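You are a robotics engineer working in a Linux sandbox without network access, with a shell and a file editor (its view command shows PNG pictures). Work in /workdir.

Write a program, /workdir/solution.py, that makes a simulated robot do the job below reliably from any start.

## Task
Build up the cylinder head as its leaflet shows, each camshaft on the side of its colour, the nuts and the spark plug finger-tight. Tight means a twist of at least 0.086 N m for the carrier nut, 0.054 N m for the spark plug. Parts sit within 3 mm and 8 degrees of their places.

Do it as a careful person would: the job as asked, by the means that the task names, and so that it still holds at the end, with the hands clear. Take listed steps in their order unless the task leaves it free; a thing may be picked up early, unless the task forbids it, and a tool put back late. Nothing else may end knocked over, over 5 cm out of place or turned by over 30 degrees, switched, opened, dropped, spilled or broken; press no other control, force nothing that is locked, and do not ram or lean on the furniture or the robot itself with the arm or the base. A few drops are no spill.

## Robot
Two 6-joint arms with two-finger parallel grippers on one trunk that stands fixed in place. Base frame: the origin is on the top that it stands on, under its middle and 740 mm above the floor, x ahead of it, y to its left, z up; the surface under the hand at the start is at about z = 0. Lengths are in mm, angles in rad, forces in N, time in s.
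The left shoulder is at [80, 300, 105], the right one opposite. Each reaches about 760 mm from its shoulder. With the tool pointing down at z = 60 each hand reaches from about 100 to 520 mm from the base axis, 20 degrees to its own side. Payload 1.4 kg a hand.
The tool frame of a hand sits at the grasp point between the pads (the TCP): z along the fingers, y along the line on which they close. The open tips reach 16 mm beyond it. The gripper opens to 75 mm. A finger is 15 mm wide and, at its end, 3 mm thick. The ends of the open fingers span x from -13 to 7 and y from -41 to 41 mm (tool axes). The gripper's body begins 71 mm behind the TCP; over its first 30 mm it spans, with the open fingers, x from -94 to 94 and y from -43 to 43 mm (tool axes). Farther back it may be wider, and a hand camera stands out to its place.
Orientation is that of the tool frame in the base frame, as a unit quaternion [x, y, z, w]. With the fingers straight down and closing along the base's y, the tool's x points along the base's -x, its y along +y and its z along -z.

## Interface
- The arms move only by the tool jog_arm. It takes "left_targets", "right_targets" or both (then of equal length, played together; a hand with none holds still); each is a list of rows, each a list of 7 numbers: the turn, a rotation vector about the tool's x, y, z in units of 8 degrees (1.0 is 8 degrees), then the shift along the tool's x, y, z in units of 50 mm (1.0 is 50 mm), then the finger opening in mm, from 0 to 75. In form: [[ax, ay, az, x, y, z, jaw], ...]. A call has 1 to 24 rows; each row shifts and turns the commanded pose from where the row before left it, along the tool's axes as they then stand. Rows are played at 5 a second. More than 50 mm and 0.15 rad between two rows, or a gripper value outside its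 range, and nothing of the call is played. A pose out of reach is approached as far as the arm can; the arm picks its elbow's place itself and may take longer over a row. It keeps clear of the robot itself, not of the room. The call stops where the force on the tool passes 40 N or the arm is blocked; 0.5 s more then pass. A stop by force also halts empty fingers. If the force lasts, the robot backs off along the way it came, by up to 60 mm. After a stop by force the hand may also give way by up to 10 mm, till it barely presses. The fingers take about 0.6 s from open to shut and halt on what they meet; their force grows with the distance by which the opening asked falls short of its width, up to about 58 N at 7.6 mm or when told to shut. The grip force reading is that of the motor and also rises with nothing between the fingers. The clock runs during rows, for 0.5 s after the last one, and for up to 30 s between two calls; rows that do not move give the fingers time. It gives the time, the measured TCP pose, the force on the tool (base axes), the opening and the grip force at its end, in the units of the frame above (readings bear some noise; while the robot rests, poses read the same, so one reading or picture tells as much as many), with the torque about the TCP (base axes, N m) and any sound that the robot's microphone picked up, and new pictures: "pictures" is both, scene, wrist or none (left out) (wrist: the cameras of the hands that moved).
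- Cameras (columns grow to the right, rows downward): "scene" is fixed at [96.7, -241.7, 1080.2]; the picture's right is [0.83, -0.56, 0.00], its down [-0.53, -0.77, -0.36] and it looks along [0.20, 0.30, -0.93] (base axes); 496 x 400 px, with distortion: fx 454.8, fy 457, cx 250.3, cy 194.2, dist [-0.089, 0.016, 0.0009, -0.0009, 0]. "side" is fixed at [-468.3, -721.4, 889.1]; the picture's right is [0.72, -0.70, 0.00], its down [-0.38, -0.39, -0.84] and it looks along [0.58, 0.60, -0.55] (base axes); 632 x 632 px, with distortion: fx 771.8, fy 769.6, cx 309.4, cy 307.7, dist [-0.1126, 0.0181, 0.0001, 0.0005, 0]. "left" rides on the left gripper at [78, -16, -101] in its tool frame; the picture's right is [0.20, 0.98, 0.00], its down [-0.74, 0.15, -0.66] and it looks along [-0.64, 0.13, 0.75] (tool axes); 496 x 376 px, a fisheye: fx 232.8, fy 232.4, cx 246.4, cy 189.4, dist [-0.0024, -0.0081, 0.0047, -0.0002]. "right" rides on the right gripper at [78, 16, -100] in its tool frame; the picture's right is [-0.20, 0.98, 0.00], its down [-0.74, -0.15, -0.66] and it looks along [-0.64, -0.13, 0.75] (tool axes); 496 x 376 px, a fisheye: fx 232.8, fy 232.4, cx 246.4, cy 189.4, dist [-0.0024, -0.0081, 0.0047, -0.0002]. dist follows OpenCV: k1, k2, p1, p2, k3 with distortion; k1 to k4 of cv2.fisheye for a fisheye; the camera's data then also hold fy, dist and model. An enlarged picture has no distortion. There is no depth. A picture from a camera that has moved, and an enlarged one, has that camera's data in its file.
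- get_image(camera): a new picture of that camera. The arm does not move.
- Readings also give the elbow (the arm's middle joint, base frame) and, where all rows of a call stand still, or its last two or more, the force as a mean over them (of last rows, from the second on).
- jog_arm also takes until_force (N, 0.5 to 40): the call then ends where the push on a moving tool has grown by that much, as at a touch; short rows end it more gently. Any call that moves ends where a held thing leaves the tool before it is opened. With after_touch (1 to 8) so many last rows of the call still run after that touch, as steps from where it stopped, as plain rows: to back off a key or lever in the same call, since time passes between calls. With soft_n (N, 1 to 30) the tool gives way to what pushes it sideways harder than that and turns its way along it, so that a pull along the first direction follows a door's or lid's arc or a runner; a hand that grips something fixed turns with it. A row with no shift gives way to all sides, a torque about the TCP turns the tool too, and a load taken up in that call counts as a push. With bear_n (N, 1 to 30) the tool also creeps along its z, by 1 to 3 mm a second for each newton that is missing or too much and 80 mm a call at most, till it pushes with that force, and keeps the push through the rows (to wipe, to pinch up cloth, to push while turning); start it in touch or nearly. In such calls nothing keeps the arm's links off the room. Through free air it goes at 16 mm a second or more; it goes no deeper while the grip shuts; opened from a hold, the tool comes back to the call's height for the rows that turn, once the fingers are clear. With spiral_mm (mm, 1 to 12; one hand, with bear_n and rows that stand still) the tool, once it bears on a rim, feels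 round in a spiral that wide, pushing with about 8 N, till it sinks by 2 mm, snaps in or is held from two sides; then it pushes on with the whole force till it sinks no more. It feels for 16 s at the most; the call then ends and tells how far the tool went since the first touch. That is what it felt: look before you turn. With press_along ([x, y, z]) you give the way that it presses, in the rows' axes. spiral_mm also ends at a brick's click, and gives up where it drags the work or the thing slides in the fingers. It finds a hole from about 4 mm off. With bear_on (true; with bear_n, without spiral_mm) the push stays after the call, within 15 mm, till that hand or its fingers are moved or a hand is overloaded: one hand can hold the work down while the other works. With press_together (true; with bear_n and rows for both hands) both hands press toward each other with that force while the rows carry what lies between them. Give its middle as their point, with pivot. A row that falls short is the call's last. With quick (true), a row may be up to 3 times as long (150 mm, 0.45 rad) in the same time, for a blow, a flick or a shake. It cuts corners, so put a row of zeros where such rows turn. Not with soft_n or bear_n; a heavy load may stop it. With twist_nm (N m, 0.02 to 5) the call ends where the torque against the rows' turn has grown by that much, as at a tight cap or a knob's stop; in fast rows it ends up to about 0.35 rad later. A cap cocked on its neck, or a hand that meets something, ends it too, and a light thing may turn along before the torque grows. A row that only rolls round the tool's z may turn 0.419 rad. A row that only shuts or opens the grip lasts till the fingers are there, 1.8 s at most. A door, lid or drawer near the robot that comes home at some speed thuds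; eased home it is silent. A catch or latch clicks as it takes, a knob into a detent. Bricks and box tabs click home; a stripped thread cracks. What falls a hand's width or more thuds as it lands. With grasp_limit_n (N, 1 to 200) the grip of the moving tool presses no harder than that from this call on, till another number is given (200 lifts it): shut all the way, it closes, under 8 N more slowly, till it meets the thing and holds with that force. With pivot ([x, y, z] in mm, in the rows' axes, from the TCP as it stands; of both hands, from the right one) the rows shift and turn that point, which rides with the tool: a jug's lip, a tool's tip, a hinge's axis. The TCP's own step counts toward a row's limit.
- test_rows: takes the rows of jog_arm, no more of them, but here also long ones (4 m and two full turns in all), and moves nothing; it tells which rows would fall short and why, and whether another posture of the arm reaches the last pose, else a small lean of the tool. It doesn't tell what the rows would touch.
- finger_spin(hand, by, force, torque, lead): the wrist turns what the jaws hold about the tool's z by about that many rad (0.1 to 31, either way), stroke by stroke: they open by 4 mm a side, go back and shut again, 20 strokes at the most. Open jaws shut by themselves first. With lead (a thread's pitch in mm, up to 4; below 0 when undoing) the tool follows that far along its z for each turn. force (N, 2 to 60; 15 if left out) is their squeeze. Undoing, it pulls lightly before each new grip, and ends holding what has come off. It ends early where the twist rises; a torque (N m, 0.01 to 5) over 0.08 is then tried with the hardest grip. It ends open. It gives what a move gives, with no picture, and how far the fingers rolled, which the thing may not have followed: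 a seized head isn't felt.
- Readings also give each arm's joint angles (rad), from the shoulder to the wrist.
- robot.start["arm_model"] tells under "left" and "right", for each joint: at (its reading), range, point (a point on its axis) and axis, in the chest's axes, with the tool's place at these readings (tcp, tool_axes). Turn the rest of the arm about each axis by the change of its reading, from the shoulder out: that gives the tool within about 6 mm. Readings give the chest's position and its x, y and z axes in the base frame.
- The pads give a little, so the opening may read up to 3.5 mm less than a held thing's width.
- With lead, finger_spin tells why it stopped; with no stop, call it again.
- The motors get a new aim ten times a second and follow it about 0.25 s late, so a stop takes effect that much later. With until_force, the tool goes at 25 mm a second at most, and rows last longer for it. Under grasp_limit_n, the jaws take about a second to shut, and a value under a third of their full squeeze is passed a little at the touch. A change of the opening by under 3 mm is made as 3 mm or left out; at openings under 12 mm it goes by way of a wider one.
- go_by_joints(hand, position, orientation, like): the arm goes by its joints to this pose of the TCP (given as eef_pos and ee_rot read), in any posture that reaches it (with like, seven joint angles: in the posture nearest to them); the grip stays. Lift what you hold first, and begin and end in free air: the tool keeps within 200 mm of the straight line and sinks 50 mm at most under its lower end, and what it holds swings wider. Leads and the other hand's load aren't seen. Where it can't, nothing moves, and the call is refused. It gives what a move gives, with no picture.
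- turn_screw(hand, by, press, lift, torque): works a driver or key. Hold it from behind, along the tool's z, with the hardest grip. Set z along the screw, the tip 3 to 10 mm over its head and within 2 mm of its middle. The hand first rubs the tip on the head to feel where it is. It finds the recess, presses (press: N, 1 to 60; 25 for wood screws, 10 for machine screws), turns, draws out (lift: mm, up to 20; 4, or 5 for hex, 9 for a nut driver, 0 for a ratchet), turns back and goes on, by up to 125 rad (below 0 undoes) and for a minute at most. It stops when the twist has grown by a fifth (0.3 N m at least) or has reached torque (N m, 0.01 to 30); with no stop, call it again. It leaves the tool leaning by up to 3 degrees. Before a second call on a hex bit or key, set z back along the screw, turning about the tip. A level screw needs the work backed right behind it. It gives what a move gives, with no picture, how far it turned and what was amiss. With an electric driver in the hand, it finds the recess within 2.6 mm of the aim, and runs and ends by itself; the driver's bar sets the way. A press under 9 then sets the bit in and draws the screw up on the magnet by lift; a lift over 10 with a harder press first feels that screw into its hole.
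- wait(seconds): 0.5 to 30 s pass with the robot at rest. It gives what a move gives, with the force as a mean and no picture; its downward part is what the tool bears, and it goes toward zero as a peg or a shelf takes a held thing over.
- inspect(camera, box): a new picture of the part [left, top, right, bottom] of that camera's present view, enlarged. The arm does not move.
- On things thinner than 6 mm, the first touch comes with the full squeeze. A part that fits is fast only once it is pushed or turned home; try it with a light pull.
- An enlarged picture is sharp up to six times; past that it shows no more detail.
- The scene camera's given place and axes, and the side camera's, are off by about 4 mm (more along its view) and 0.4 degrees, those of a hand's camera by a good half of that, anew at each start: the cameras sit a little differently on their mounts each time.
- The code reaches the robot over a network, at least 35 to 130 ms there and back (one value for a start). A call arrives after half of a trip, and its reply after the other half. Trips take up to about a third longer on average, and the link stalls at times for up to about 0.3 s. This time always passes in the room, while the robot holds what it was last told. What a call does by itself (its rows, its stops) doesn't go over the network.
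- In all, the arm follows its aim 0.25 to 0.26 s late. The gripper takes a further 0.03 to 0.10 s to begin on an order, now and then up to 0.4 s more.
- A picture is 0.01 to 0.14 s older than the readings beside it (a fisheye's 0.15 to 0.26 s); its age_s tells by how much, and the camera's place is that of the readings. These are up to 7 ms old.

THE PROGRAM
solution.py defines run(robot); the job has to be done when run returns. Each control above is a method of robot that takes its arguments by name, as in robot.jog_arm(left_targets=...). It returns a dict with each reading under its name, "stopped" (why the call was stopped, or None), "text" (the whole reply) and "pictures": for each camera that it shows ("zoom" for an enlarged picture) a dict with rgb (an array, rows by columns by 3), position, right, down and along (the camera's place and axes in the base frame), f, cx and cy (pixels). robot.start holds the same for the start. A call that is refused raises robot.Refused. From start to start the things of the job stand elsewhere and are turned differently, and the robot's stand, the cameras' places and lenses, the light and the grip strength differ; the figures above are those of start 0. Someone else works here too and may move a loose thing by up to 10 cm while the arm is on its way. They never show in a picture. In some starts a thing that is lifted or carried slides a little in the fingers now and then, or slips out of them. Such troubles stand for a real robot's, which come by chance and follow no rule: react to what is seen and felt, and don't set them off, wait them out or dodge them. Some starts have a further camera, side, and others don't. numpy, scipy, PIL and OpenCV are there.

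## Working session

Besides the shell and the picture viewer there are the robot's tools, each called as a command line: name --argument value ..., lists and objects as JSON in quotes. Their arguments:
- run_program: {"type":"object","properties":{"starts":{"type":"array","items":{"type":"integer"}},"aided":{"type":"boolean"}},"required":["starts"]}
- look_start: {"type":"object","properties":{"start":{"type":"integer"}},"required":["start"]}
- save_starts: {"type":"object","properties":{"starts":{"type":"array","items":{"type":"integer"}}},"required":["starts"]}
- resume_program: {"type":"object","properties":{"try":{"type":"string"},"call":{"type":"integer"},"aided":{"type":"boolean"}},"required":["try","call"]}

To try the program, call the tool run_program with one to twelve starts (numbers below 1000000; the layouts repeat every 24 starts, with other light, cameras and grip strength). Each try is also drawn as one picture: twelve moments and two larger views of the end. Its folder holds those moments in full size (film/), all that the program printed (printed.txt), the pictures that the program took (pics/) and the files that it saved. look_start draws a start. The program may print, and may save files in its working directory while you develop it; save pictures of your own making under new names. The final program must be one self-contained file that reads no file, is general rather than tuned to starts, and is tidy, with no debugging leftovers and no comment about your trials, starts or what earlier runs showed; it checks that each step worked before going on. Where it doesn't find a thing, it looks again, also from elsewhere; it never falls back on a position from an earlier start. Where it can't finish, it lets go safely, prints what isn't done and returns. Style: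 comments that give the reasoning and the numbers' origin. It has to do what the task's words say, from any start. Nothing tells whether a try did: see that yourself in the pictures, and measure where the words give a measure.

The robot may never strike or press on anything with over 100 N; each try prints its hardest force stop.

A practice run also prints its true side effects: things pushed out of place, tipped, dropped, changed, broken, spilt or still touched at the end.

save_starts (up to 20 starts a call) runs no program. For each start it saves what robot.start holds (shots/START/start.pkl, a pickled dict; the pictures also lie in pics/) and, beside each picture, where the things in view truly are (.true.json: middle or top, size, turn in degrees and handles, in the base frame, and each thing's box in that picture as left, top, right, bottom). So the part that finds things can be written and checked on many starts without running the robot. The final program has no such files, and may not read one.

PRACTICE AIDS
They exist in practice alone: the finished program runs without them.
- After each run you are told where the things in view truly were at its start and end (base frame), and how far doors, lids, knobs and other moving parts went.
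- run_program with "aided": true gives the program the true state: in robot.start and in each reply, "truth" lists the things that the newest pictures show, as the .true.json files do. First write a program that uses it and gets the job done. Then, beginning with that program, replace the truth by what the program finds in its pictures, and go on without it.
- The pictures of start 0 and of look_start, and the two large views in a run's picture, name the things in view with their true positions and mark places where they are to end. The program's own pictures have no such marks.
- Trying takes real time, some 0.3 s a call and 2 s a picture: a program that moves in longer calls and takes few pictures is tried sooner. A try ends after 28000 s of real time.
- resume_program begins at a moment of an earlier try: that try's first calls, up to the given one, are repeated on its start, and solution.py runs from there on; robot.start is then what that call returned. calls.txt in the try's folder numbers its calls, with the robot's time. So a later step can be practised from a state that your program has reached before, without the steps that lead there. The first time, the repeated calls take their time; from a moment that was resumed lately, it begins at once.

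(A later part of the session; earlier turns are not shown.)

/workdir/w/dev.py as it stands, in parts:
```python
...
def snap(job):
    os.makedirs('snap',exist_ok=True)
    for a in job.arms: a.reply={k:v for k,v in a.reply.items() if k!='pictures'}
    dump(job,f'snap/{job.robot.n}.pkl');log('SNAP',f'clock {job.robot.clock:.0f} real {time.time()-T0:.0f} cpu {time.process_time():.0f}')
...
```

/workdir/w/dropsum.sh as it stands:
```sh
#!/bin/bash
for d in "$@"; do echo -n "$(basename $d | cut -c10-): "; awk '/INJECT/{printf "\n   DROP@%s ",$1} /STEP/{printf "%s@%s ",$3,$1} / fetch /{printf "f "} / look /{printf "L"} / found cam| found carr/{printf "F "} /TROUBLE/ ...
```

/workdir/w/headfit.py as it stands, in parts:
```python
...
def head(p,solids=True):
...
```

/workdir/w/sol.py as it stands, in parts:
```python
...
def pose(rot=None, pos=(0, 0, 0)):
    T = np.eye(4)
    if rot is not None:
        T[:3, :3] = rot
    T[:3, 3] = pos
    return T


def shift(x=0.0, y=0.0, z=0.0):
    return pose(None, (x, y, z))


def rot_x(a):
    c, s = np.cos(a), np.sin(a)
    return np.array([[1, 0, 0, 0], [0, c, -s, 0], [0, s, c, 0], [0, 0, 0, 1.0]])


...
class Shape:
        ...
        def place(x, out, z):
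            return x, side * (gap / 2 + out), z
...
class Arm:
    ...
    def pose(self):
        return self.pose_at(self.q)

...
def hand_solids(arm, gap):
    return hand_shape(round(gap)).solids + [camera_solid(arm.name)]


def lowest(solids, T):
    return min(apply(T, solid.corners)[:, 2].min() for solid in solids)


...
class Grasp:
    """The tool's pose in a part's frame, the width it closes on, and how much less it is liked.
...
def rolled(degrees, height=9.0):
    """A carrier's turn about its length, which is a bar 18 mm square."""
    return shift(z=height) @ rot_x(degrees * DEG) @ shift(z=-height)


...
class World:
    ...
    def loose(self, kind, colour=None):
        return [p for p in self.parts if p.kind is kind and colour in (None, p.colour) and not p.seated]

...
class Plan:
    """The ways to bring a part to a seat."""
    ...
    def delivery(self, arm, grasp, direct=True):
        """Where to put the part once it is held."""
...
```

run_program --starts '[0,1,2,3,4,5,6,7,8,9,10,11]' --aided true

```text
start 0: the program ran to its end; ended at 415 s after 201 calls; force stops 0; side effects: none; picture: runs/041_start0/film.png
truly, at the start (base frame, mm): blue inlet camshaft middle [490.0, 107.0, 18.0], turned -109.0 degrees; red exhaust camshaft middle [371.0, 313.0, 34.0], turned -95.0 degrees; bucket tappet middle [577.0, 384.0, 11.0], turned 123.0 degrees; bucket tappet middle [173.0, 110.0, 11.0], turned 6.0 degrees; bucket tappet middle [214.0, 401.0, 11.0], turned 178.0 degrees; bucket tappet middle [278.0, 384.0, 11.0], turned -106.0 degrees; dowel pin middle [321.0, -3.0, 12.0], turned -107.0 degrees; cam carrier middle [637.0, -156.0, 9.0], turned -88.0 degrees; dowel pin middle [255.0, -98.0, 12.0], turned -17.0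 degrees; cam carrier middle [162.0, -38.0, 9.0], turned -27.0 degrees; carrier nut middle [162.0, -196.0, 6.0], turned -83.0 degrees; carrier nut middle [248.0, 128.0, 6.0], turned -142.0 degrees; carrier nut middle [407.0, -32.0, 6.0], turned -116.0 degrees; carrier nut middle [202.0, 233.0, 6.0], turned 136.0 degrees; spark plug middle [498.0, -82.0, 48.0], turned -101.0 degrees; double sliding gear middle [370.0, -330.0, 29.0], turned -90.0 degrees
truly, at the end (base frame, mm): blue inlet camshaft middle [490.0, 107.0, 18.0], turned -109.0 degrees; red exhaust camshaft middle [371.0, 313.0, 34.0], turned -95.0 degrees; bucket tappet middle [577.0, 384.0, 11.0], turned 123.0 degrees; bucket tappet middle [173.0, 110.0, 11.0], turned 6.0 degrees; bucket tappet middle [214.0, 401.0, 11.0], turned 178.0 degrees; bucket tappet middle [278.0, 384.0, 11.0], turned -106.0 degrees; dowel pin middle [321.0, -3.0, 12.0], turned -107.0 degrees; cam carrier middle [637.0, -172.0, 9.0], turned -5.0 degrees; dowel pin middle [255.0, -98.0, 12.0], turned -17.0 degrees; cam carrier middle [365.0, 78.0, 107.0], turned 90.0 degrees; carrier nut middle [162.0, -196.0, 6.0], turned -83.0 degrees; carrier nut middle [248.0, 128.0, 6.0], turned -142.0 degrees; carrier nut middle [407.0, -32.0, 6.0], turned -116.0 degrees; carrier nut middle [202.0, 233.0, 6.0], turned 136.0 degrees; spark plug middle [498.0, -82.0, 48.0], turned -101.0 degrees
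IMPASSE 10 a carrier could not be fitted (there is nowhere to put the carrier as it is held
END ok 1 calls 201 real 697 cpu 113

start 1: the program ran to its end; ended at 954 s after 347 calls; force stops 0; side effects: none; picture: runs/041_start1/film.png
truly, at the start (base frame, mm): blue inlet camshaft middle [439.0, 273.0, 34.0], turned -92.0 degrees; red exhaust camshaft middle [355.0, 276.0, 34.0], turned -92.0 degrees; bucket tappet middle [511.0, 327.0, 11.0], turned 85.0 degrees; bucket tappet middle [388.0, 384.0, 11.0], turned -6.0 degrees; bucket tappet middle [158.0, 44.0, 11.0], turned -123.0 degrees; bucket tappet middle [232.0, 30.0, 11.0], turned 144.0 degrees; dowel pin middle [503.0, -171.0, 12.0], turned -22.0 degrees; cam carrier middle [352.0, -60.0, 9.0], turned -104.0 degrees; dowel pin middle [209.0, 75.0, 12.0], turned -25.0 degrees; cam carrier middle [578.0, -214.0, 9.0], turned -100.0 degrees; carrier nut middle [120.0, -155.0, 6.0], turned -93.0 degrees; carrier nut middle [321.0, -202.0, 6.0], turned 37.0 degrees; carrier nut middle [494.0, 11.0, 6.0], turned 157.0 degrees; carrier nut middle [175.0, 250.0, 6.0], turned -19.0 degrees; spark plug middle [484.0, -130.0, 48.0], turned -91.0 degrees; large golden gear middle [377.0, -285.0, 19.0], turned -90.0 degrees
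truly, at the end (base frame, mm): blue inlet camshaft middle [439.0, 273.0, 34.0], turned -92.0 degrees; red exhaust camshaft middle [355.0, 276.0, 34.0], turned -92.0 degrees; bucket tappet middle [511.0, 327.0, 11.0], turned 85.0 degrees; bucket tappet middle [388.0, 384.0, 11.0], turned -6.0 degrees; bucket tappet middle [158.0, 44.0, 11.0], turned -123.0 degrees; bucket tappet middle [202.0, 16.0, 11.0], turned 129.0 degrees; dowel pin middle [503.0, -171.0, 12.0], turned -22.0 degrees; cam carrier middle [234.0, 12.0, 9.0], turned -106.0 degrees; dowel pin middle [209.0, 75.0, 12.0], turned -25.0 degrees; cam carrier middle [366.0, 28.0, 107.0], turned -90.0 degrees; carrier nut middle [120.0, -155.0, 6.0], turned -93.0 degrees; carrier nut middle [321.0, -202.0, 6.0], turned 37.0 degrees; carrier nut middle [494.0, 11.0, 6.0], turned 157.0 degrees; carrier nut middle [175.0, 250.0, 6.0], turned -19.0 degrees; spark plug middle [484.0, -130.0, 48.0], turned -91.0 degrees
IMPASSE 10 limit
END ok 1 calls 347 real 1344 cpu 467

start 2: the program ran to its end; ended at 497 s after 285 calls; force stops 0; side effects: none; picture: runs/041_start2/film.png
truly, at the start (base frame, mm): blue inlet camshaft middle [353.0, 529.0, 34.0], turned -92.0 degrees; red exhaust camshaft middle [269.0, 532.0, 34.0], turned -92.0 degrees; bucket tappet middle [446.0, 319.0, 11.0], turned 4.0 degrees; bucket tappet middle [199.0, 478.0, 11.0], turned -165.0 degrees; bucket tappet middle [158.0, 535.0, 11.0], turned -59.0 degrees; bucket tappet middle [435.0, 543.0, 11.0], turned -24.0 degrees; dowel pin middle [333.0, 407.0, 22.0], turned -141.0 degrees; cam carrier middle [161.0, 372.0, 9.0], turned 173.0 degrees; dowel pin middle [442.0, 205.0, 12.0], turned -92.0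 degrees; cam carrier middle [328.0, 233.0, 9.0], turned -90.0 degrees; carrier nut middle [189.0, 236.0, 6.0], turned -136.0 degrees; carrier nut middle [311.0, 95.0, 6.0], turned 51.0 degrees; carrier nut middle [269.0, 156.0, 6.0], turned -64.0 degrees; carrier nut middle [184.0, 95.0, 6.0], turned -34.0 degrees; spark plug middle [402.0, 88.0, 48.0], turned -111.0 degrees; gearbox mainshaft middle [315.0, -250.0, 104.0], turned -90.0 degrees
truly, at the end (base frame, mm): blue inlet camshaft middle [353.0, 529.0, 34.0], turned -92.0 degrees; red exhaust camshaft middle [269.0, 532.0, 34.0], turned -92.0 degrees; bucket tappet middle [446.0, 319.0, 11.0], turned 4.0 degrees; bucket tappet middle [199.0, 478.0, 11.0], turned -165.0 degrees; bucket tappet middle [158.0, 535.0, 11.0], turned -59.0 degrees; bucket tappet middle [435.0, 543.0, 11.0], turned -24.0 degrees; dowel pin middle [333.0, 407.0, 22.0], turned -141.0 degrees; cam carrier middle [314.0, 382.0, 107.0], turned 90.0 degrees; dowel pin middle [442.0, 205.0, 12.0], turned -92.0 degrees; cam carrier middle [314.0, 278.0, 107.0], turned -90.0 degrees; carrier nut middle [189.0, 236.0, 6.0], turned -136.0 degrees; carrier nut middle [311.0, 95.0, 6.0], turned 51.0 degrees; carrier nut middle [269.0, 156.0, 6.0], turned -64.0 degrees; carrier nut middle [184.0, 95.0, 6.0], turned -34.0 degrees; spark plug middle [402.0, 88.0, 48.0], turned -111.0 degrees; end cover middle [245.0, -610.0, 14.0], turned -90.0 degrees
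END ok 2 calls 285 real 738 cpu 115

start 3: the program ran to its end; ended at 822 s after 390 calls; force stops 0; side effects: none; picture: runs/041_start3/film.png
truly, at the start (base frame, mm): blue inlet camshaft middle [503.0, 256.0, 34.0], turned -93.0 degrees; red exhaust camshaft middle [420.0, 260.0, 34.0], turned -93.0 degrees; bucket tappet middle [203.0, 308.0, 11.0], turned -31.0 degrees; bucket tappet middle [163.0, 31.0, 11.0], turned -132.0 degrees; bucket tappet middle [124.0, 155.0, 11.0], turned 88.0 degrees; bucket tappet middle [245.0, 180.0, 11.0], turned 91.0 degrees; dowel pin middle [354.0, -58.0, 12.0], turned -30.0 degrees; cam carrier middle [241.0, 29.0, 9.0], turned 25.0 degrees; dowel pin middle [379.0, -183.0, 12.0], turned 134.0 degrees; cam carrier middle [352.0, -124.0, 9.0], turned 72.0 degrees; carrier nut middle [218.0, -120.0, 6.0], turned 82.0 degrees; carrier nut middle [409.0, -41.0, 6.0], turned 83.0 degrees; carrier nut middle [117.0, -109.0, 6.0], turned 81.0 degrees; carrier nut middle [248.0, -170.0, 6.0], turned 20.0 degrees; spark plug middle [477.0, -133.0, 48.0], turned -110.0 degrees; large golden gear middle [377.0, -285.0, 19.0], turned -90.0 degrees
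truly, at the end (base frame, mm): blue inlet camshaft middle [503.0, 256.0, 34.0], turned -93.0 degrees; red exhaust camshaft middle [420.0, 260.0, 34.0], turned -93.0 degrees; bucket tappet middle [203.0, 308.0, 11.0], turned -31.0 degrees; bucket tappet middle [163.0, 31.0, 11.0], turned -132.0 degrees; bucket tappet middle [124.0, 155.0, 11.0], turned 88.0 degrees; bucket tappet middle [245.0, 180.0, 11.0], turned 91.0 degrees; dowel pin middle [354.0, -58.0, 12.0], turned -30.0 degrees; cam carrier middle [365.0, 131.0, 107.0], turned 90.0 degrees; dowel pin middle [379.0, -183.0, 12.0], turned 134.0 degrees; cam carrier middle [363.0, 84.0, 84.0], turned 92.0 degrees; carrier nut middle [218.0, -120.0, 6.0], turned 82.0 degrees; carrier nut middle [409.0, -41.0, 6.0], turned 83.0 degrees; carrier nut middle [117.0, -109.0, 6.0], turned 81.0 degrees; carrier nut middle [248.0, -170.0, 6.0], turned 20.0 degrees; spark plug middle [477.0, -133.0, 48.0], turned -110.0 degrees
IMPASSE 9 limit
END ok 1 calls 390 real 1181 cpu 334

start 4: the program ran to its end; ended at 702 s after 358 calls; force stops 0; side effects: none; picture: runs/041_start4/film.png
truly, at the start (base frame, mm): blue inlet camshaft middle [510.0, 280.0, 34.0], turned -90.0 degrees; red exhaust camshaft middle [189.0, 2.0, 18.0], turned -176.0 degrees; bucket tappet middle [239.0, 286.0, 11.0], turned -106.0 degrees; bucket tappet middle [122.0, 140.0, 11.0], turned -95.0 degrees; bucket tappet middle [241.0, 195.0, 11.0], turned 108.0 degrees; bucket tappet middle [162.0, 277.0, 11.0], turned -129.0 degrees; dowel pin middle [372.0, -184.0, 12.0], turned 7.0 degrees; cam carrier middle [291.0, -101.0, 9.0], turned -125.0 degrees; dowel pin middle [520.0, 157.0, 12.0], turned -54.0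 degrees; cam carrier middle [500.0, 18.0, 9.0], turned -18.0 degrees; carrier nut middle [537.0, -213.0, 6.0], turned 51.0 degrees; carrier nut middle [532.0, -126.0, 6.0], turned 19.0 degrees; carrier nut middle [345.0, 194.0, 6.0], turned -3.0 degrees; carrier nut middle [188.0, -115.0, 6.0], turned 138.0 degrees; spark plug middle [459.0, -168.0, 48.0], turned -94.0 degrees; large golden gear middle [377.0, -285.0, 19.0], turned -90.0 degrees
truly, at the end (base frame, mm): blue inlet camshaft middle [510.0, 280.0, 34.0], turned -90.0 degrees; red exhaust camshaft middle [189.0, 2.0, 18.0], turned -176.0 degrees; bucket tappet middle [239.0, 286.0, 11.0], turned -106.0 degrees; bucket tappet middle [122.0, 140.0, 11.0], turned -95.0 degrees; bucket tappet middle [241.0, 195.0, 11.0], turned 108.0 degrees; bucket tappet middle [162.0, 277.0, 11.0], turned -129.0 degrees; cam carrier middle [365.0, 29.0, 107.0], turned -90.0 degrees; dowel pin middle [520.0, 157.0, 12.0], turned -54.0 degrees; cam carrier middle [366.0, 132.0, 107.0], turned 90.0 degrees; carrier nut middle [537.0, -213.0, 6.0], turned 51.0 degrees; carrier nut middle [532.0, -126.0, 6.0], turned 19.0 degrees; carrier nut middle [345.0, 194.0, 6.0], turned -3.0 degrees; carrier nut middle [188.0, -115.0, 6.0], turned 138.0 degrees; spark plug middle [459.0, -168.0, 48.0], turned -94.0 degrees
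END ok 2 calls 358 real 1010 cpu 204

start 5: the program ran to its end; ended at 656 s after 384 calls; force stops 0; side effects: none; picture: runs/041_start5/film.png
truly, at the start (base frame, mm): blue inlet camshaft middle [400.0, 419.0, 34.0], turned -91.0 degrees; red exhaust camshaft middle [180.0, 300.0, 18.0], turned -97.0 degrees; bucket tappet middle [213.0, 415.0, 11.0], turned -138.0 degrees; bucket tappet middle [476.0, 492.0, 11.0], turned 79.0 degrees; bucket tappet middle [453.0, 163.0, 11.0], turned -118.0 degrees; bucket tappet middle [242.0, 472.0, 11.0], turned 172.0 degrees; dowel pin middle [470.0, 318.0, 12.0], turned 66.0 degrees; cam carrier middle [215.0, 77.0, 9.0], turned -85.0 degrees; dowel pin middle [151.0, 203.0, 12.0], turned 153.0 degrees; cam carrier middle [46.0, 130.0, 9.0], turned 55.0 degrees; carrier nut middle [458.0, 94.0, 6.0], turned 88.0 degrees; carrier nut middle [394.0, 87.0, 6.0], turned 30.0 degrees; carrier nut middle [178.0, 159.0, 6.0], turned -13.0 degrees; carrier nut middle [340.0, 47.0, 6.0], turned 35.0 degrees; spark plug middle [459.0, -29.0, 48.0], turned -97.0 degrees; bronze bush middle [405.0, -238.0, 20.0], turned -90.0 degrees
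truly, at the end (base frame, mm): blue inlet camshaft middle [400.0, 419.0, 34.0], turned -91.0 degrees; red exhaust camshaft middle [180.0, 300.0, 18.0], turned -97.0 degrees; bucket tappet middle [213.0, 415.0, 11.0], turned -138.0 degrees; bucket tappet middle [476.0, 492.0, 11.0], turned 79.0 degrees; bucket tappet middle [453.0, 163.0, 11.0], turned -118.0 degrees; bucket tappet middle [242.0, 472.0, 11.0], turned 172.0 degrees; dowel pin middle [470.0, 318.0, 12.0], turned 66.0 degrees; cam carrier middle [314.0, 283.0, 107.0], turned -90.0 degrees; dowel pin middle [151.0, 203.0, 12.0], turned 153.0 degrees; cam carrier middle [314.0, 179.0, 107.0], turned 90.0 degrees; carrier nut middle [458.0, 94.0, 6.0], turned 88.0 degrees; carrier nut middle [394.0, 87.0, 6.0], turned 30.0 degrees; carrier nut middle [178.0, 159.0, 6.0], turned -13.0 degrees; carrier nut middle [340.0, 47.0, 6.0], turned 35.0 degrees; spark plug middle [459.0, -29.0, 48.0], turned -97.0 degrees; end cover middle [245.0, -710.0, 14.0], turned -90.0 degrees
END ok 2 calls 384 real 1006 cpu 194

start 6: the program ran to its end; ended at 409 s after 230 calls; force stops 0; side effects: none; picture: runs/041_start6/film.png
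truly, at the start (base frame, mm): blue inlet camshaft middle [433.0, 279.0, 34.0], turned -91.0 degrees; red exhaust camshaft middle [235.0, 288.0, 18.0], turned 104.0 degrees; bucket tappet middle [502.0, 213.0, 11.0], turned 17.0 degrees; bucket tappet middle [499.0, 155.0, 11.0], turned 86.0 degrees; bucket tappet middle [289.0, 336.0, 11.0], turned -21.0 degrees; bucket tappet middle [287.0, 237.0, 11.0], turned 110.0 degrees; dowel pin middle [252.0, -210.0, 12.0], turned 133.0 degrees; cam carrier middle [192.0, 114.0, 9.0], turned -121.0 degrees; dowel pin middle [342.0, -134.0, 12.0], turned -127.0 degrees; cam carrier middle [279.0, -94.0, 9.0], turned 11.0 degrees; carrier nut middle [347.0, -41.0, 6.0], turned 18.0 degrees; carrier nut middle [136.0, -95.0, 6.0], turned 103.0 degrees; carrier nut middle [495.0, 45.0, 6.0], turned 97.0 degrees; carrier nut middle [453.0, -64.0, 6.0], turned -127.0 degrees; spark plug middle [513.0, -126.0, 48.0], turned -87.0 degrees; large golden gear middle [377.0, -285.0, 19.0], turned -90.0 degrees
truly, at the end (base frame, mm): blue inlet camshaft middle [433.0, 279.0, 34.0], turned -91.0 degrees; red exhaust camshaft middle [235.0, 288.0, 18.0], turned 104.0 degrees; bucket tappet middle [502.0, 213.0, 11.0], turned 17.0 degrees; bucket tappet middle [499.0, 155.0, 11.0], turned 86.0 degrees; bucket tappet middle [289.0, 336.0, 11.0], turned -21.0 degrees; bucket tappet middle [287.0, 237.0, 11.0], turned 110.0 degrees; cam carrier middle [364.0, 132.0, 107.0], turned -90.0 degrees; dowel pin middle [342.0, -134.0, 12.0], turned -127.0 degrees; cam carrier middle [365.0, 27.0, 107.0], turned 90.0 degrees; carrier nut middle [347.0, -41.0, 6.0], turned 18.0 degrees; carrier nut middle [136.0, -95.0, 6.0], turned 103.0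 degrees; carrier nut middle [495.0, 45.0, 6.0], turned 97.0 degrees; carrier nut middle [453.0, -64.0, 6.0], turned -127.0 degrees; spark plug middle [513.0, -126.0, 48.0], turned -87.0 degrees
END ok 2 calls 230 real 615 cpu 89

start 7: the program ran to its end; ended at 675 s after 326 calls; force stops 0; side effects: none; picture: runs/041_start7/film.png
truly, at the start (base frame, mm): blue inlet camshaft middle [493.0, 71.0, 18.0], turned 104.0 degrees; red exhaust camshaft middle [398.0, 259.0, 34.0], turned -89.0 degrees; bucket tappet middle [231.0, 222.0, 11.0], turned -71.0 degrees; bucket tappet middle [251.0, 356.0, 11.0], turned -137.0 degrees; bucket tappet middle [315.0, 214.0, 11.0], turned -86.0 degrees; bucket tappet middle [282.0, 268.0, 11.0], turned -176.0 degrees; dowel pin middle [560.0, -204.0, 12.0], turned -165.0 degrees; cam carrier middle [158.0, 45.0, 9.0], turned -8.0 degrees; dowel pin middle [253.0, -185.0, 12.0], turned 96.0 degrees; cam carrier middle [353.0, -119.0, 9.0], turned -67.0 degrees; carrier nut middle [374.0, -33.0, 6.0], turned -54.0 degrees; carrier nut middle [515.0, -48.0, 6.0], turned 28.0 degrees; carrier nut middle [533.0, 89.0, 6.0], turned -1.0 degrees; carrier nut middle [154.0, -62.0, 6.0], turned -132.0 degrees; spark plug middle [473.0, -172.0, 48.0], turned -83.0 degrees; large golden gear middle [377.0, -285.0, 19.0], turned -90.0 degrees
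truly, at the end (base frame, mm): blue inlet camshaft middle [493.0, 71.0, 18.0], turned 104.0 degrees; red exhaust camshaft middle [398.0, 259.0, 34.0], turned -89.0 degrees; bucket tappet middle [231.0, 222.0, 11.0], turned -71.0 degrees; bucket tappet middle [251.0, 356.0, 11.0], turned -137.0 degrees; bucket tappet middle [315.0, 214.0, 11.0], turned -86.0 degrees; bucket tappet middle [282.0, 268.0, 11.0], turned -176.0 degrees; dowel pin middle [560.0, -204.0, 12.0], turned -165.0 degrees; cam carrier middle [330.0, 338.0, 9.0], turned -154.0 degrees; dowel pin middle [253.0, -185.0, 12.0], turned 96.0 degrees; cam carrier middle [366.0, 28.0, 107.0], turned -90.0 degrees; carrier nut middle [374.0, -33.0, 6.0], turned -54.0 degrees; carrier nut middle [515.0, -48.0, 6.0], turned 28.0 degrees; carrier nut middle [533.0, 89.0, 6.0], turned -1.0 degrees; carrier nut middle [154.0, -62.0, 6.0], turned -132.0 degrees; spark plug middle [473.0, -172.0, 48.0], turned -83.0 degrees
IMPASSE 10 a carrier could not be fitted (there is nowhere to put the carrier as it is held
END ok 1 calls 326 real 1006 cpu 214

start 8: the program ran to its end; ended at 369 s after 192 calls; force stops 0; side effects: none; picture: runs/041_start8/film.png
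truly, at the start (base frame, mm): blue inlet camshaft middle [408.0, 583.0, 34.0], turned -91.0 degrees; red exhaust camshaft middle [142.0, 580.0, 18.0], turned -123.0 degrees; bucket tappet middle [129.0, 415.0, 11.0], turned -154.0 degrees; bucket tappet middle [532.0, 572.0, 11.0], turned 158.0 degrees; bucket tappet middle [486.0, 642.0, 11.0], turned 162.0 degrees; bucket tappet middle [248.0, 385.0, 11.0], turned 170.0 degrees; dowel pin middle [267.0, 134.0, 12.0], turned 27.0 degrees; cam carrier middle [384.0, 229.0, 9.0], turned 112.0 degrees; dowel pin middle [414.0, 477.0, 12.0], turned 97.0 degrees; cam carrier middle [161.0, 182.0, 9.0], turned 156.0 degrees; carrier nut middle [568.0, 97.0, 6.0], turned 92.0 degrees; carrier nut middle [536.0, 148.0, 6.0], turned -67.0 degrees; carrier nut middle [423.0, 139.0, 6.0], turned 51.0 degrees; carrier nut middle [243.0, 283.0, 6.0], turned -54.0 degrees; spark plug middle [487.0, 142.0, 48.0], turned -90.0 degrees; gearbox mainshaft middle [365.0, -200.0, 104.0], turned -90.0 degrees
truly, at the end (base frame, mm): blue inlet camshaft middle [408.0, 583.0, 34.0], turned -91.0 degrees; red exhaust camshaft middle [142.0, 580.0, 18.0], turned -123.0 degrees; bucket tappet middle [129.0, 415.0, 11.0], turned -154.0 degrees; bucket tappet middle [532.0, 572.0, 11.0], turned 158.0 degrees; bucket tappet middle [486.0, 642.0, 11.0], turned 162.0 degrees; bucket tappet middle [248.0, 385.0, 11.0], turned 170.0 degrees; dowel pin middle [267.0, 134.0, 12.0], turned 27.0 degrees; cam carrier middle [365.0, 328.0, 107.0], turned 90.0 degrees; dowel pin middle [414.0, 477.0, 12.0], turned 97.0 degrees; cam carrier middle [366.0, 432.0, 107.0], turned -90.0 degrees; carrier nut middle [568.0, 97.0, 6.0], turned 92.0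 degrees; carrier nut middle [536.0, 148.0, 6.0], turned -67.0 degrees; carrier nut middle [423.0, 139.0, 6.0], turned 51.0 degrees; carrier nut middle [243.0, 283.0, 6.0], turned -54.0 degrees; spark plug middle [487.0, 142.0, 48.0], turned -90.0 degrees
END ok 2 calls 192 real 717 cpu 123

start 9: the program ran to its end; ended at 362 s after 222 calls; force stops 0; side effects: none; picture: runs/041_start9/film.png
truly, at the start (base frame, mm): blue inlet camshaft middle [452.0, 285.0, 34.0], turned -90.0 degrees; red exhaust camshaft middle [368.0, 285.0, 34.0], turned -90.0 degrees; bucket tappet middle [313.0, 243.0, 11.0], turned -104.0 degrees; bucket tappet middle [536.0, 183.0, 11.0], turned 98.0 degrees; bucket tappet middle [128.0, 242.0, 11.0], turned 97.0 degrees; bucket tappet middle [515.0, 336.0, 11.0], turned 86.0 degrees; dowel pin middle [236.0, 129.0, 12.0], turned -93.0 degrees; cam carrier middle [318.0, -116.0, 9.0], turned 133.0 degrees; dowel pin middle [515.0, 24.0, 12.0], turned 154.0 degrees; cam carrier middle [267.0, 226.0, 9.0], turned 176.0 degrees; carrier nut middle [269.0, -24.0, 6.0], turned 0.0 degrees; carrier nut middle [522.0, -8.0, 6.0], turned 1.0 degrees; carrier nut middle [157.0, 78.0, 6.0], turned 109.0 degrees; carrier nut middle [547.0, -192.0, 6.0], turned 139.0 degrees; spark plug middle [426.0, -123.0, 48.0], turned -101.0 degrees; large golden gear middle [377.0, -285.0, 19.0], turned -90.0 degrees
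truly, at the end (base frame, mm): blue inlet camshaft middle [452.0, 285.0, 34.0], turned -90.0 degrees; red exhaust camshaft middle [368.0, 285.0, 34.0], turned -90.0 degrees; bucket tappet middle [313.0, 243.0, 11.0], turned -104.0 degrees; bucket tappet middle [536.0, 183.0, 11.0], turned 98.0 degrees; bucket tappet middle [128.0, 242.0, 11.0], turned 97.0 degrees; bucket tappet middle [515.0, 336.0, 11.0], turned 86.0 degrees; dowel pin middle [236.0, 129.0, 12.0], turned -93.0 degrees; cam carrier middle [215.0, -5.0, 9.0], turned -117.0 degrees; dowel pin middle [515.0, 24.0, 12.0], turned 154.0 degrees; cam carrier middle [267.0, 226.0, 9.0], turned 176.0 degrees; carrier nut middle [269.0, -24.0, 6.0], turned 0.0 degrees; carrier nut middle [522.0, -8.0, 6.0], turned 1.0 degrees; carrier nut middle [157.0, 78.0, 6.0], turned 109.0 degrees; carrier nut middle [547.0, -192.0, 6.0], turned 139.0 degrees; spark plug middle [426.0, -123.0, 48.0], turned -101.0 degrees
IMPASSE 9 a carrier could not be fitted (there is nowhere to put the carrier as it is held
END ok 0 calls 222 real 583 cpu 91

start 10: the program ran to its end; ended at 639 s after 307 calls; force stops 0; side effects: none; picture: runs/041_start10/film.png
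truly, at the start (base frame, mm): blue inlet camshaft middle [466.0, 593.0, 34.0], turned -83.0 degrees; red exhaust camshaft middle [238.0, 290.0, 18.0], turned 94.0 degrees; bucket tappet middle [287.0, 535.0, 11.0], turned -47.0 degrees; bucket tappet middle [264.0, 592.0, 11.0], turned -84.0 degrees; bucket tappet middle [218.0, 656.0, 11.0], turned -81.0 degrees; bucket tappet middle [201.0, 451.0, 11.0], turned 170.0 degrees; dowel pin middle [381.0, 155.0, 12.0], turned 125.0 degrees; cam carrier middle [114.0, 456.0, 9.0], turned 34.0 degrees; dowel pin middle [416.0, 127.0, 12.0], turned 113.0 degrees; cam carrier middle [172.0, 169.0, 9.0], turned -7.0 degrees; carrier nut middle [514.0, 382.0, 6.0], turned -135.0 degrees; carrier nut middle [488.0, 459.0, 6.0], turned -153.0 degrees; carrier nut middle [294.0, 163.0, 6.0], turned -38.0 degrees; carrier nut middle [442.0, 180.0, 6.0], turned -39.0 degrees; spark plug middle [490.0, 202.0, 48.0], turned -91.0 degrees; gearbox mainshaft middle [365.0, -200.0, 104.0], turned -90.0 degrees
truly, at the end (base frame, mm): blue inlet camshaft middle [466.0, 593.0, 34.0], turned -83.0 degrees; red exhaust camshaft middle [238.0, 290.0, 18.0], turned 94.0 degrees; bucket tappet middle [287.0, 535.0, 11.0], turned -47.0 degrees; bucket tappet middle [264.0, 592.0, 11.0], turned -84.0 degrees; bucket tappet middle [218.0, 656.0, 11.0], turned -81.0 degrees; bucket tappet middle [201.0, 451.0, 11.0], turned 170.0 degrees; dowel pin middle [426.0, 174.0, 5.0], turned 68.0 degrees; cam carrier middle [365.0, 328.0, 107.0], turned -90.0 degrees; dowel pin middle [416.0, 127.0, 12.0], turned 113.0 degrees; cam carrier middle [366.0, 432.0, 107.0], turned 90.0 degrees; carrier nut middle [514.0, 382.0, 6.0], turned -135.0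 degrees; carrier nut middle [488.0, 459.0, 6.0], turned -153.0 degrees; carrier nut middle [294.0, 163.0, 6.0], turned -38.0 degrees; carrier nut middle [442.0, 181.0, 6.0], turned -38.0 degrees; spark plug middle [490.0, 202.0, 48.0], turned -91.0 degrees
END ok 2 calls 307 real 1087 cpu 245

start 11: the program ran to its end; ended at 403 s after 266 calls; force stops 0; side effects: none; picture: runs/041_start11/film.png
truly, at the start (base frame, mm): blue inlet camshaft middle [457.0, 310.0, 34.0], turned -88.0 degrees; red exhaust camshaft middle [373.0, 307.0, 34.0], turned -88.0 degrees; bucket tappet middle [275.0, 223.0, 11.0], turned 75.0 degrees; bucket tappet middle [384.0, -64.0, 11.0], turned 23.0 degrees; bucket tappet middle [157.0, 254.0, 11.0], turned -13.0 degrees; bucket tappet middle [195.0, 0.0, 11.0], turned -1.0 degrees; dowel pin middle [207.0, -81.0, 12.0], turned 60.0 degrees; cam carrier middle [285.0, -121.0, 9.0], turned -96.0 degrees; dowel pin middle [489.0, 71.0, 12.0], turned -125.0 degrees; cam carrier middle [152.0, 98.0, 9.0], turned 145.0 degrees; carrier nut middle [253.0, -28.0, 6.0], turned -61.0 degrees; carrier nut middle [511.0, -193.0, 6.0], turned 24.0 degrees; carrier nut middle [375.0, -188.0, 6.0], turned 84.0 degrees; carrier nut middle [391.0, -137.0, 6.0], turned -137.0 degrees; spark plug middle [458.0, -114.0, 48.0], turned -82.0 degrees; camshaft rest middle [415.0, 300.0, 16.0], turned -88.0 degrees
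truly, at the end (base frame, mm): blue inlet camshaft middle [457.0, 310.0, 34.0], turned -88.0 degrees; red exhaust camshaft middle [373.0, 307.0, 34.0], turned -88.0 degrees; bucket tappet middle [275.0, 223.0, 11.0], turned 75.0 degrees; bucket tappet middle [384.0, -64.0, 11.0], turned 23.0 degrees; bucket tappet middle [157.0, 254.0, 11.0], turned -13.0 degrees; bucket tappet middle [195.0, 0.0, 11.0], turned -1.0 degrees; dowel pin middle [207.0, -81.0, 12.0], turned 60.0 degrees; cam carrier middle [366.0, 28.0, 107.0], turned -90.0 degrees; dowel pin middle [489.0, 71.0, 12.0], turned -125.0 degrees; cam carrier middle [366.0, 132.0, 107.0], turned -90.0 degrees; carrier nut middle [253.0, -28.0, 6.0], turned -61.0 degrees; carrier nut middle [511.0, -193.0, 6.0], turned 24.0 degrees; carrier nut middle [375.0, -188.0, 6.0], turned 84.0 degrees; carrier nut middle [391.0, -137.0, 6.0], turned -137.0 degrees; spark plug middle [458.0, -114.0, 48.0], turned -82.0 degrees
END ok 2 calls 266 real 615 cpu 86
```

```bash
cd /workdir; w/dropsum.sh runs/041_start{0..11} | cut -c1-420; for i in 0 7 9; do grep -m1 -B14 "nowhere" runs/041_start$i/log.txt | cut -c1-150; echo; done
```

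```text
0: F F F F F 0@59 f seat 
   DROP@74 LF f seat 1@121 f (relay -0.00) 
   DROP@142 LLF f [185  there is nowhere to put the carrie] ++++++++++++++++++++++++++IMPASSE
1: F F F F F 0@61 f seat 
   DROP@73 LF [82  no hand can take the carrier where] f seat 1@129 +LLLLLLF ++LF f seat 
   DROP@196 LLF LLLF f ++LF f [248  the carrier is not where it was] LF [255  no hand can take the carrier where] +LLF ++LF f [281  the carrier is not where it was] LLLLLF f [317  no hand can take the carrier where] +LF ++LF f [341  the carrier is not where it was] IMPASSE
2: F F F F F LLLLLLLLLLLL0@77 f seat 
   DROP@93 LF f seat 1@152 f seat 
   DROP@168 LF f [195  the fingers landed on something by] f [201  no hand can take the carrier where] +LF f [225  the fingers landed on something by] f f f seat 
3: F F F F F 0@60 f seat REAL-STOP@73 LF f 
   DROP@95 LF f (relay -0.00) f [134  the carrier is not where it was] LF f (relay -0.00) f f seat f IMPASSE0@240 f seat 
   DROP@261 LLLLF F LF LF F [294  no hand can take the carrier where] ++LF f [307  the carrier is not where it was] LF [313  no hand can take the carrier where] +LLLF f [336  the carrier is not where it was] LF LF f seat 
4: F F F F F 0@63 f [70  the carrier is not where it was] LF f seat 
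   DROP@96 LF f [126  the fingers landed on something by] f [130  no hand can take the carrier where] f seat 1@186 +LF f [207  the fingers landed on something by] f 
   DROP@232 LF [241  no hand can take the carrier where] +LF f [264  the fingers landed on something by] f [270  the carrier is not where it was] LF [276  no hand can take the carrier where] +LLF f f f [308  the fingers landed on something by] f seat 
5: F F LLF F LLF 0@76 f seat 
   DROP@91 LF f (relay -0.00) f f (relay -0.00) f (relay -0.00) f seat 1@244 f f (relay -0.00) 
   DROP@267 LF f (relay -180.00) f f (relay -0.00) f f f seat 
6: F F F F F LLLLLL0@78 f seat 
   DROP@99 LF f seat 1@170 f seat 
   DROP@183 LF f seat 
7: F F F F F 0@59 f seat 
   DROP@80 LF f [102  the carrier is not where it was] LF f seat 1@180 f seat 
   DROP@193 LF [202  no hand can take the carrier where] +LLLLF f f f (relay -180.00) f f (relay -0.00) f f f [313  there is nowhere to put the carrie] +++++++++++++++IMPASSE
8: F F F F LF LLLL0@57 f seat 
   DROP@72 LF f [84  the carrier is not where it was] LF f seat 1@123 f seat 
   DROP@136 LF f seat 
9: F F F F F 0@61 f seat 
   DROP@83 LF f (relay -180.00) f f [162  there is nowhere to put the carrie] +++++++++++++++++++++++IMPASSE
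10: F F F LLLF LLLF 0@62 f seat 
   DROP@75 LF [84  no hand can take the carrier where] f seat 1@122 +LF f [132  the carrier is not where it was] LF f seat 
   DROP@151 LF f (relay -180.00) f f [206  the fingers landed on something by] f +f f [224  the carrier is not where it was] LF f (relay -0.00) f f seat 
11: F F F F F 0@60 f seat 
   DROP@72 LF f seat 1@135 f (relay -0.00) 
   DROP@192 (relay -0.00) f f seat 
159  look left [601. -132. 11.] 12.72
159  found carrier  [640. -169. 9.] 0.68
160    faces 0.73 [0.35, 0.58, 0.34]
160    part 0.73 [-0.21 0.26 -2.9 ] [0.07 0.03 -0.06] | T [272. -303. 9.] off [-2.8 2.1 2.6] tilt 90/90
160  fetch carrier [639. -169. 9.] right grasp 180 6.58 23.23
168    faces 0.87 [0.55, 0.75, 0.54]
168    part 0.87 [-0.48 2.59 -5.29] [-1.75 -0.56 0.29] | T [272. -303. 9.] off [-2.3 -0.5 4.9] tilt 90/88
171    faces 0.72 [0.43, 0.57, 0.41]
171    part 0.72 [-1.55 1.07 0.92] [0.81 0.06 -0.57] | T [272. -303. 9.] off [-0.8 -1.6 -1.3] tilt 90/89
183     TRUEC [637.0, -174.0, 9.0] 51.00 90
183    grasp [-0.47 -0.67 -2.54] gap 17.20 58.70
184    load [0. -27. 2.74 -8.65 1.75 0. ]
185    loose 0.77 0.77 [-0.17 0.06 -0.02 0.02 -0.01 -0.05]
185    held 0.77 0.48 17.20 [0.18 -0.41 -0.12 -0.63 0.2 -0.13] | T [268. -305. 9.] off [-0.2 -3.6 -1.1] tilt 90/89
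185 TROUBLE there is nowhere to put the carrier as it is held

300    part 0.80 [4.18 0.65 -6.34] [96.89 -7.31 -1.54] | T [-36. 258. 9.] off [-0.2 -2.7 5.8] tilt 90/97
300  fetch carrier [333. 340. 3.] left grasp 197 1.03 20.50
303    faces 0.84 [0.48, 0.71, 0.47]
303    part 0.84 [-4.24 -3.05 2.76] [-7.19 0.74 -0.19] | T [-36. 258. 9.] off [4. 0.4 3. ] tilt 90/90
303  fetch carrier [329. 337. 5.] left grasp 170 0.85 14.80
306    faces 0.82 [0.58, 0.7, 0.61]
306    part 0.82 [4.15 2.91 -1.22] [3.41 -0.24 -0.79] | T [-36. 258. 9.] off [-0.1 -2.5 4.2] tilt 90/93
308    faces 0.72 [0.51, 0.61, 0.52]
308    part 0.72 [-0.29 0.92 -0.54] [4.46 -0.28 0.18] | T [-36. 258. 9.] off [0.2 -3.5 -0. ] tilt 90/98
311     TRUEC [329.0, 338.0, 10.0] -65.00 98
311    grasp [-0.44 0.74 0.54] gap 17.80 60.60
312    load [0. -9.7 0.55 -0.91 0. 0. ]
313    loose 0.62 0.66 [-0.8 0.67 0.08 -0.05 0.04 -0.46]
313    held 0.62 0.10 17.80 [-0.75 0.49 -2.82 0.76 0.44 0.15] | T [-37. 258. 27.] off [-0.3 -1.6 -2.8] tilt 98/97
313 TROUBLE there is nowhere to put the carrier as it is held

135    risen [16.14 -8.89 6.49]
140  fetch carrier [190. -7. 9.] left grasp 175 1.21 16.51
145    faces 0.78 [0.36, 0.63, 0.57]
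145    part 0.78 [4.56 -8.24 -1.44] [-0.88 0.03 2.04] | T [-152. -84. 9.] off [3.4 4.2 2.1] tilt 90/89
146  fetch carrier [195. -15. 9.] left grasp 175 1.41 16.66
149    faces 0.84 [0.58, 0.72, 0.6]
149    part 0.84 [1.72 0.59 -0.99] [3.58 0.62 -0.21] | T [-152. -84. 9.] off [1.7 3.6 1.7] tilt 90/93
152    faces 0.83 [0.45, 0.69, 0.52]
152    part 0.83 [0.98 1. 0.22] [-4.03 -0.09 -0.17] | T [-152. -84. 9.] off [0.7 2.6 0.4] tilt 90/89
158     TRUEC [214.0, -4.0, 9.0] -44.00 90
158    grasp [0.05 0.28 -0.7 ] gap 17.60 58.20
159    load [0. -5.38 -1.63 3.58 0. 0. ]
160    loose 0.76 0.73 [0.5 -0.45 -0.11 -0.56 0. 0.06]
160    held 0.76 0.35 17.60 [-0.29 0.28 -0.44 -0.58 0.35 0.83] | T [-151. -85. 26.] off [1.4 2. -0.5] tilt 90/89
162 TROUBLE there is nowhere to put the carrier as it is held
```

```bash
cd /workdir; for p in "2 195" "4 126" "4 207" "10 206"; do set -- $p; grep -B7 "^$2 TROUBLE" runs/041_start$1/log.txt | grep -v faces | cut -c1-150; echo; done
cd w; ./P <<'EOF'
job=snap('040_start12',41)
w=job.world
part=w.loose(CARRIER)[0]
seat=w.head@STEPS[9][2]
arm=job.arms[0]
part.pose=part.pose@rolled(-90);part.askew=True
for gi in (170,175):
  g=CARRIER.grasps[gi]
  for dz in (0,-0.5,-1,-2,-3,2):
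    for rx in (0,1,-1):
      plan=Plan(w,job.arms,part,seat)
      try:
        d=plan.delivery(arm,Grasp(g.pose@rot_x(rx*DEG)@shift(z=dz),19.1));print(gi,dz,rx,round(d.cost,1),round((d.place@d.grasp.pose)[2,2],2),round(lowest(hand_solids(arm,26),d.place@d.grasp.pose),1),end=' | ')
      except Trouble: print(gi,dz,rx,'none',end=' | ')
    print()
EOF
```

```text
177    part 0.80 [-0.51 -0.59 -0.29] [2.64 -0.2 0.06] | T [-157.91 55.87 9. ] off [-3.6 10.1 -0. ] tilt 0/7
178  fetch carrier [166. 365. 9.] left grasp 1 0.80 3.95
181    part 0.79 [-0.97 4.36 -4.44] [3.65 -2.57 -0.28] | T [-157.91 55.87 9. ] off [-2.6 5.8 4.1] tilt 0/11
185    part 0.67 [-2.88 2.74 -1.56] [5.95 -0.28 -0.28] | T [-157.91 55.87 9. ] off [0.3 3. 5.6] tilt 0/17
195 TROUBLE the fingers landed on something by the carrier

110    part 0.80 [0.64 -5.14 -4.42] [-0.52 1.5 0.17] | T [128. -65. 9.] off [-2.5 5.4 6.4] tilt 0/8
110  fetch carrier [491. 14. 9.] left grasp 1 4.13 7.75
113    part 0.72 [-0.11 0.07 -3.32] [4.11 -1.23 -0.5 ] | T [128. -65. 9.] off [-2.4 5.3 3.3] tilt 0/12
117    part 0.64 [0.96 -2.34 -0.32] [4.39 -0.39 -0.12] | T [128. -65. 9.] off [-3.4 7.6 0.3] tilt 0/17
126 TROUBLE the fingers landed on something by the carrier

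192    part 0.78 [0.6 5.18 -8.57] [-89.47 -1.38 1.45] | T [128. -65. 9.] off [-4.1 5.2 5.4] tilt 0/8
192  fetch carrier [492. 14. 9.] left grasp 1 5.55 7.62
195    part 0.76 [-1.28 0.58 -3.5 ] [3.82 -1.48 -0.35] | T [128. -65. 9.] off [-2.8 4.6 3.5] tilt 0/12
198    part 0.62 [1.72 -4.25 -1.35] [4.95 0.68 -0.2 ] | T [128. -65. 9.] off [-4.6 8.8 4.9] tilt 0/17
207 TROUBLE the fingers landed on something by the carrier

189    part 0.82 [-11.85 3.89 -0.44] [9.37 -2.31 2.23] | T [-309. 222. 9.] off [2.8 -1.9 0.4] tilt 90/99
189  fetch carrier [43. 590. 9.] left grasp 165 0.66 14.32
192    part 0.77 [-2.51 5.86 -6.13] [3.51 -0.15 0.22] | T [-309. 222. 9.] off [5.4 -7.7 6.1] tilt 90/103
195    part 0.75 [-1.46 0.67 -0.86] [3.89 -0.33 0.56] | T [-309. 222. 9.] off [6.8 -8.4 0.8] tilt 90/107
206 TROUBLE the fingers landed on something by the carrier

170 0 0 3.1 -0.48 2.2 | 170 0 1 3.6 -0.47 2.3 | 170 0 -1 2.8 -0.5 2.1 | 
170 -0.5 0 3.1 -0.48 2.4 | 170 -0.5 1 3.6 -0.47 2.5 | 170 -0.5 -1 2.8 -0.5 2.3 | 
170 -1 0 3.1 -0.48 2.6 | 170 -1 1 3.6 -0.47 2.7 | 170 -1 -1 2.8 -0.5 2.6 | 
170 -2 0 3.1 -0.48 3.1 | 170 -2 1 3.6 -0.47 3.2 | 170 -2 -1 2.8 -0.5 3.1 | 
170 -3 0 3.1 -0.48 3.6 | 170 -3 1 3.6 -0.47 3.7 | 170 -3 -1 2.8 -0.5 3.6 | 
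170 2 0 none | 170 2 1 none | 170 2 -1 none | 
175 0 0 3.1 -0.46 2.2 | 175 0 1 3.5 -0.45 2.3 | 175 0 -1 2.8 -0.48 2.1 | 
175 -0.5 0 3.1 -0.46 2.4 | 175 -0.5 1 3.5 -0.45 2.5 | 175 -0.5 -1 2.8 -0.48 2.3 | 
175 -1 0 3.1 -0.46 2.6 | 175 -1 1 3.5 -0.45 2.7 | 175 -1 -1 2.8 -0.48 2.5 | 
175 -2 0 3.1 -0.46 3.1 | 175 -2 1 3.5 -0.45 3.2 | 175 -2 -1 2.8 -0.48 3.0 | 
175 -3 0 3.1 -0.46 3.5 | 175 -3 1 3.5 -0.45 3.6 | 175 -3 -1 2.8 -0.48 3.5 | 
175 2 0 none | 175 2 1 none | 175 2 -1 none | 
```

```bash
cd /workdir; cat src/45_space.py
```

```text
# ---------------------------------------------------------------------------
# Keeping clear of things, and ways through the free space.
# ---------------------------------------------------------------------------
class Thing:
    """A shape at a pose."""

    def __init__(self, shape, T):
        self.shape, self.pose = shape, T


class Space:
    """What a hand has to keep clear of: things as clouds of points, big plain ones as solids."""
    ENOUGH = 20.0                                 # clearances are not worked out beyond this

    def __init__(self, things, blocks):
        self.cloud = np.vstack([apply(t.pose, t.shape.skin) for t in things])
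        self.blocks = blocks

    def near(self, point, radius=330.0):
        part = Space.__new__(Space)
        part.cloud, part.blocks = self.cloud[norm(self.cloud - point) < radius], self.blocks
        return part

    def clearance(self, solids, T):
        """The least distance from solids, given in the frame T, to anything but the table."""
        corners = np.vstack([solid.corners for solid in solids])
        world = apply(T, corners)
        least = min([self.ENOUGH] + [block.distance(world).min() for block in self.blocks])
        points = self.cloud[self.cloud[:, 2] > world[:, 2].min() - least]
        points = apply(inv(T), points)
        points = points[((points > corners.min(axis=0) - least) & (points < corners.max(axis=0) + least)).all(axis=1)]
        for solid in solids:
            close = points[((points > solid.low - least) & (points < solid.high + least)).all(axis=1)]
            if len(close):
                least = min(least, solid.distance(close).min())
        return least


def hand_solids(arm, gap):
    return hand_shape(round(gap)).solids + [camera_solid(arm.name)]


def lowest(solids, T):
    return min(apply(T, solid.corners)[:, 2].min() for solid in solids)


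def moving_solids(arm):
    """The hand and what it holds, in the tool frame."""
    solids = hand_solids(arm, max(arm.gap, arm.jaw))
    if arm.part:
        solids = solids + [Solid(apply(arm.hold, arm.part.shape.corners))]
    return solids


def leant(arm, T, most=70 * DEG, margin=JOINT_MARGIN):
    """Joints for a pose, the tool leaning outward about its tips as far as the reach demands; None past most."""
    tips = apply(T, TIPS)
    frame = shift(*tips) @ rot_z(arm.azimuth(tips))
    for lean in np.arange(0, most + 1e-6, 2.5 * DEG):
        q = arm.joints_for(frame @ rot_y(-lean) @ inv(frame) @ T, margin)
        if q is not None:
            return q
    return None


def raised(arm, T, rise, back=0.0, spare=0.0, empty=True):
    """A pose raised and drawn back, or None. After the first 10 mm the tool may lean by 0.6 degrees a millimetre.

    Empty fingers rise in the plane of their pads, so as not to rub what lies between them.
    """
    up = unit(EZ - empty * T[2, 1] * T[:3, 1])
    q = leant(arm, shift(*up * rise) @ T @ shift(z=-back), 0.6 * DEG * max(rise + back - 10, 0) + spare,
              JOINT_MARGIN + 0.02 * (rise > 14))
    return None if q is None else arm.pose_at(q)


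def lifted(arm, T, rise, reaches=(0, np.inf)):
    """Joints for a pose raised by so much, and on the way drawn in or out to between two reaches."""
    azimuth, reach = arm.azimuth(T[:3, 3]), arm.reach(T[:3, 3])
    reach += np.clip(np.clip(reach, *reaches) - reach, -1.5 * rise, 1.5 * rise)
    # Close to its foot the arm cannot fold up far enough, so the hand has to move out a little.
    for out in [reach, *np.arange(reach + 10, min(reach + rise, 230), 10)]:
        if (q := leant(arm, pose(T[:3, :3], arm.around(azimuth, out, T[2, 3] + rise)))) is not None:
            return q
    return None


def joint_lines(arm, marks, step):
    """Rows through some sets of joints, the first left out, so that the tool goes at most step mm in each."""
    rows = []
    for a, b in zip(marks, marks[1:]):
        poses = [forward(q, arm.base) for q in np.linspace(a, b, 5)]
        steps = np.array([to_step(inv(A) @ B) for A, B in zip(poses, poses[1:])])
        n = np.ceil(4 * max(norm(steps[:, :3]).max() / step, norm(steps[:, 3:]).max() / (step / 280)) - 1e-3)
        rows += list(np.linspace(a, b, int(n) + 1)[1:])
    return rows


def route(arm, goal, space):
    """Rows of joints to goal: up, across and down, no higher than it takes to pass over everything."""
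    solids = moving_solids(arm)

    def room(q):
        T = arm.pose_at(q)
        return min(space.clearance(solids, T), lowest(solids, T))

    def climb(q, height, reaches):
        T = arm.pose_at(q)
        rise = max(height - lowest(solids, T), 0)
        return [q] + [lifted(arm, T, z, reaches) for z in np.linspace(0, rise, math.ceil(rise / 45) + 1)[1:]]

    first, last = room(arm.q) - 1, room(goal) - 1
    # The arm trails a quick move by up to a centimetre; near its ends it goes slowly. Where
    # there is not that much room, it goes more slowly still. Close to the arm's foot the hand
    # had best move out as it rises, or it may meet the shoulder; far out it cannot rise much.
    for pace, reaches, height in itertools.product((1, 0.5, 0.2), ((230, np.inf), (0, np.inf), (230, 380)),
                                                   (0, 45, 75, 110, 145, 170, 200, 230)):
        up, down = climb(arm.q, height, reaches), climb(goal, height, reaches)[::-1]
        if any(q is None for q in up + down):
            continue
        legs = ((up, min(8 * pace, first), 24), ([up[-1], down[0]], 14 * pace, 36), (down, min(8 * pace, last), 20))
        if all(room(q) >= need for marks, need, _ in legs for q in joint_lines(arm, marks, 16 * max(pace, 0.5))):
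            rows = [arm.q]
            for marks, _, step in legs:
                rows += joint_lines(arm, marks, step * max(pace, 0.35))
                if len(rows) > 1 and len(marks) > 1:          # each leg eases out
                    rows.insert(-1, 0.3 * rows[-2] + 0.7 * rows[-1])
            if arm.allowed(rows[1:] or [goal]):
                return rows[1:] or [goal]
    stuck(arm, goal, space)  # DEV
    raise Trouble(f"the {arm.name} arm has no clear way")
```

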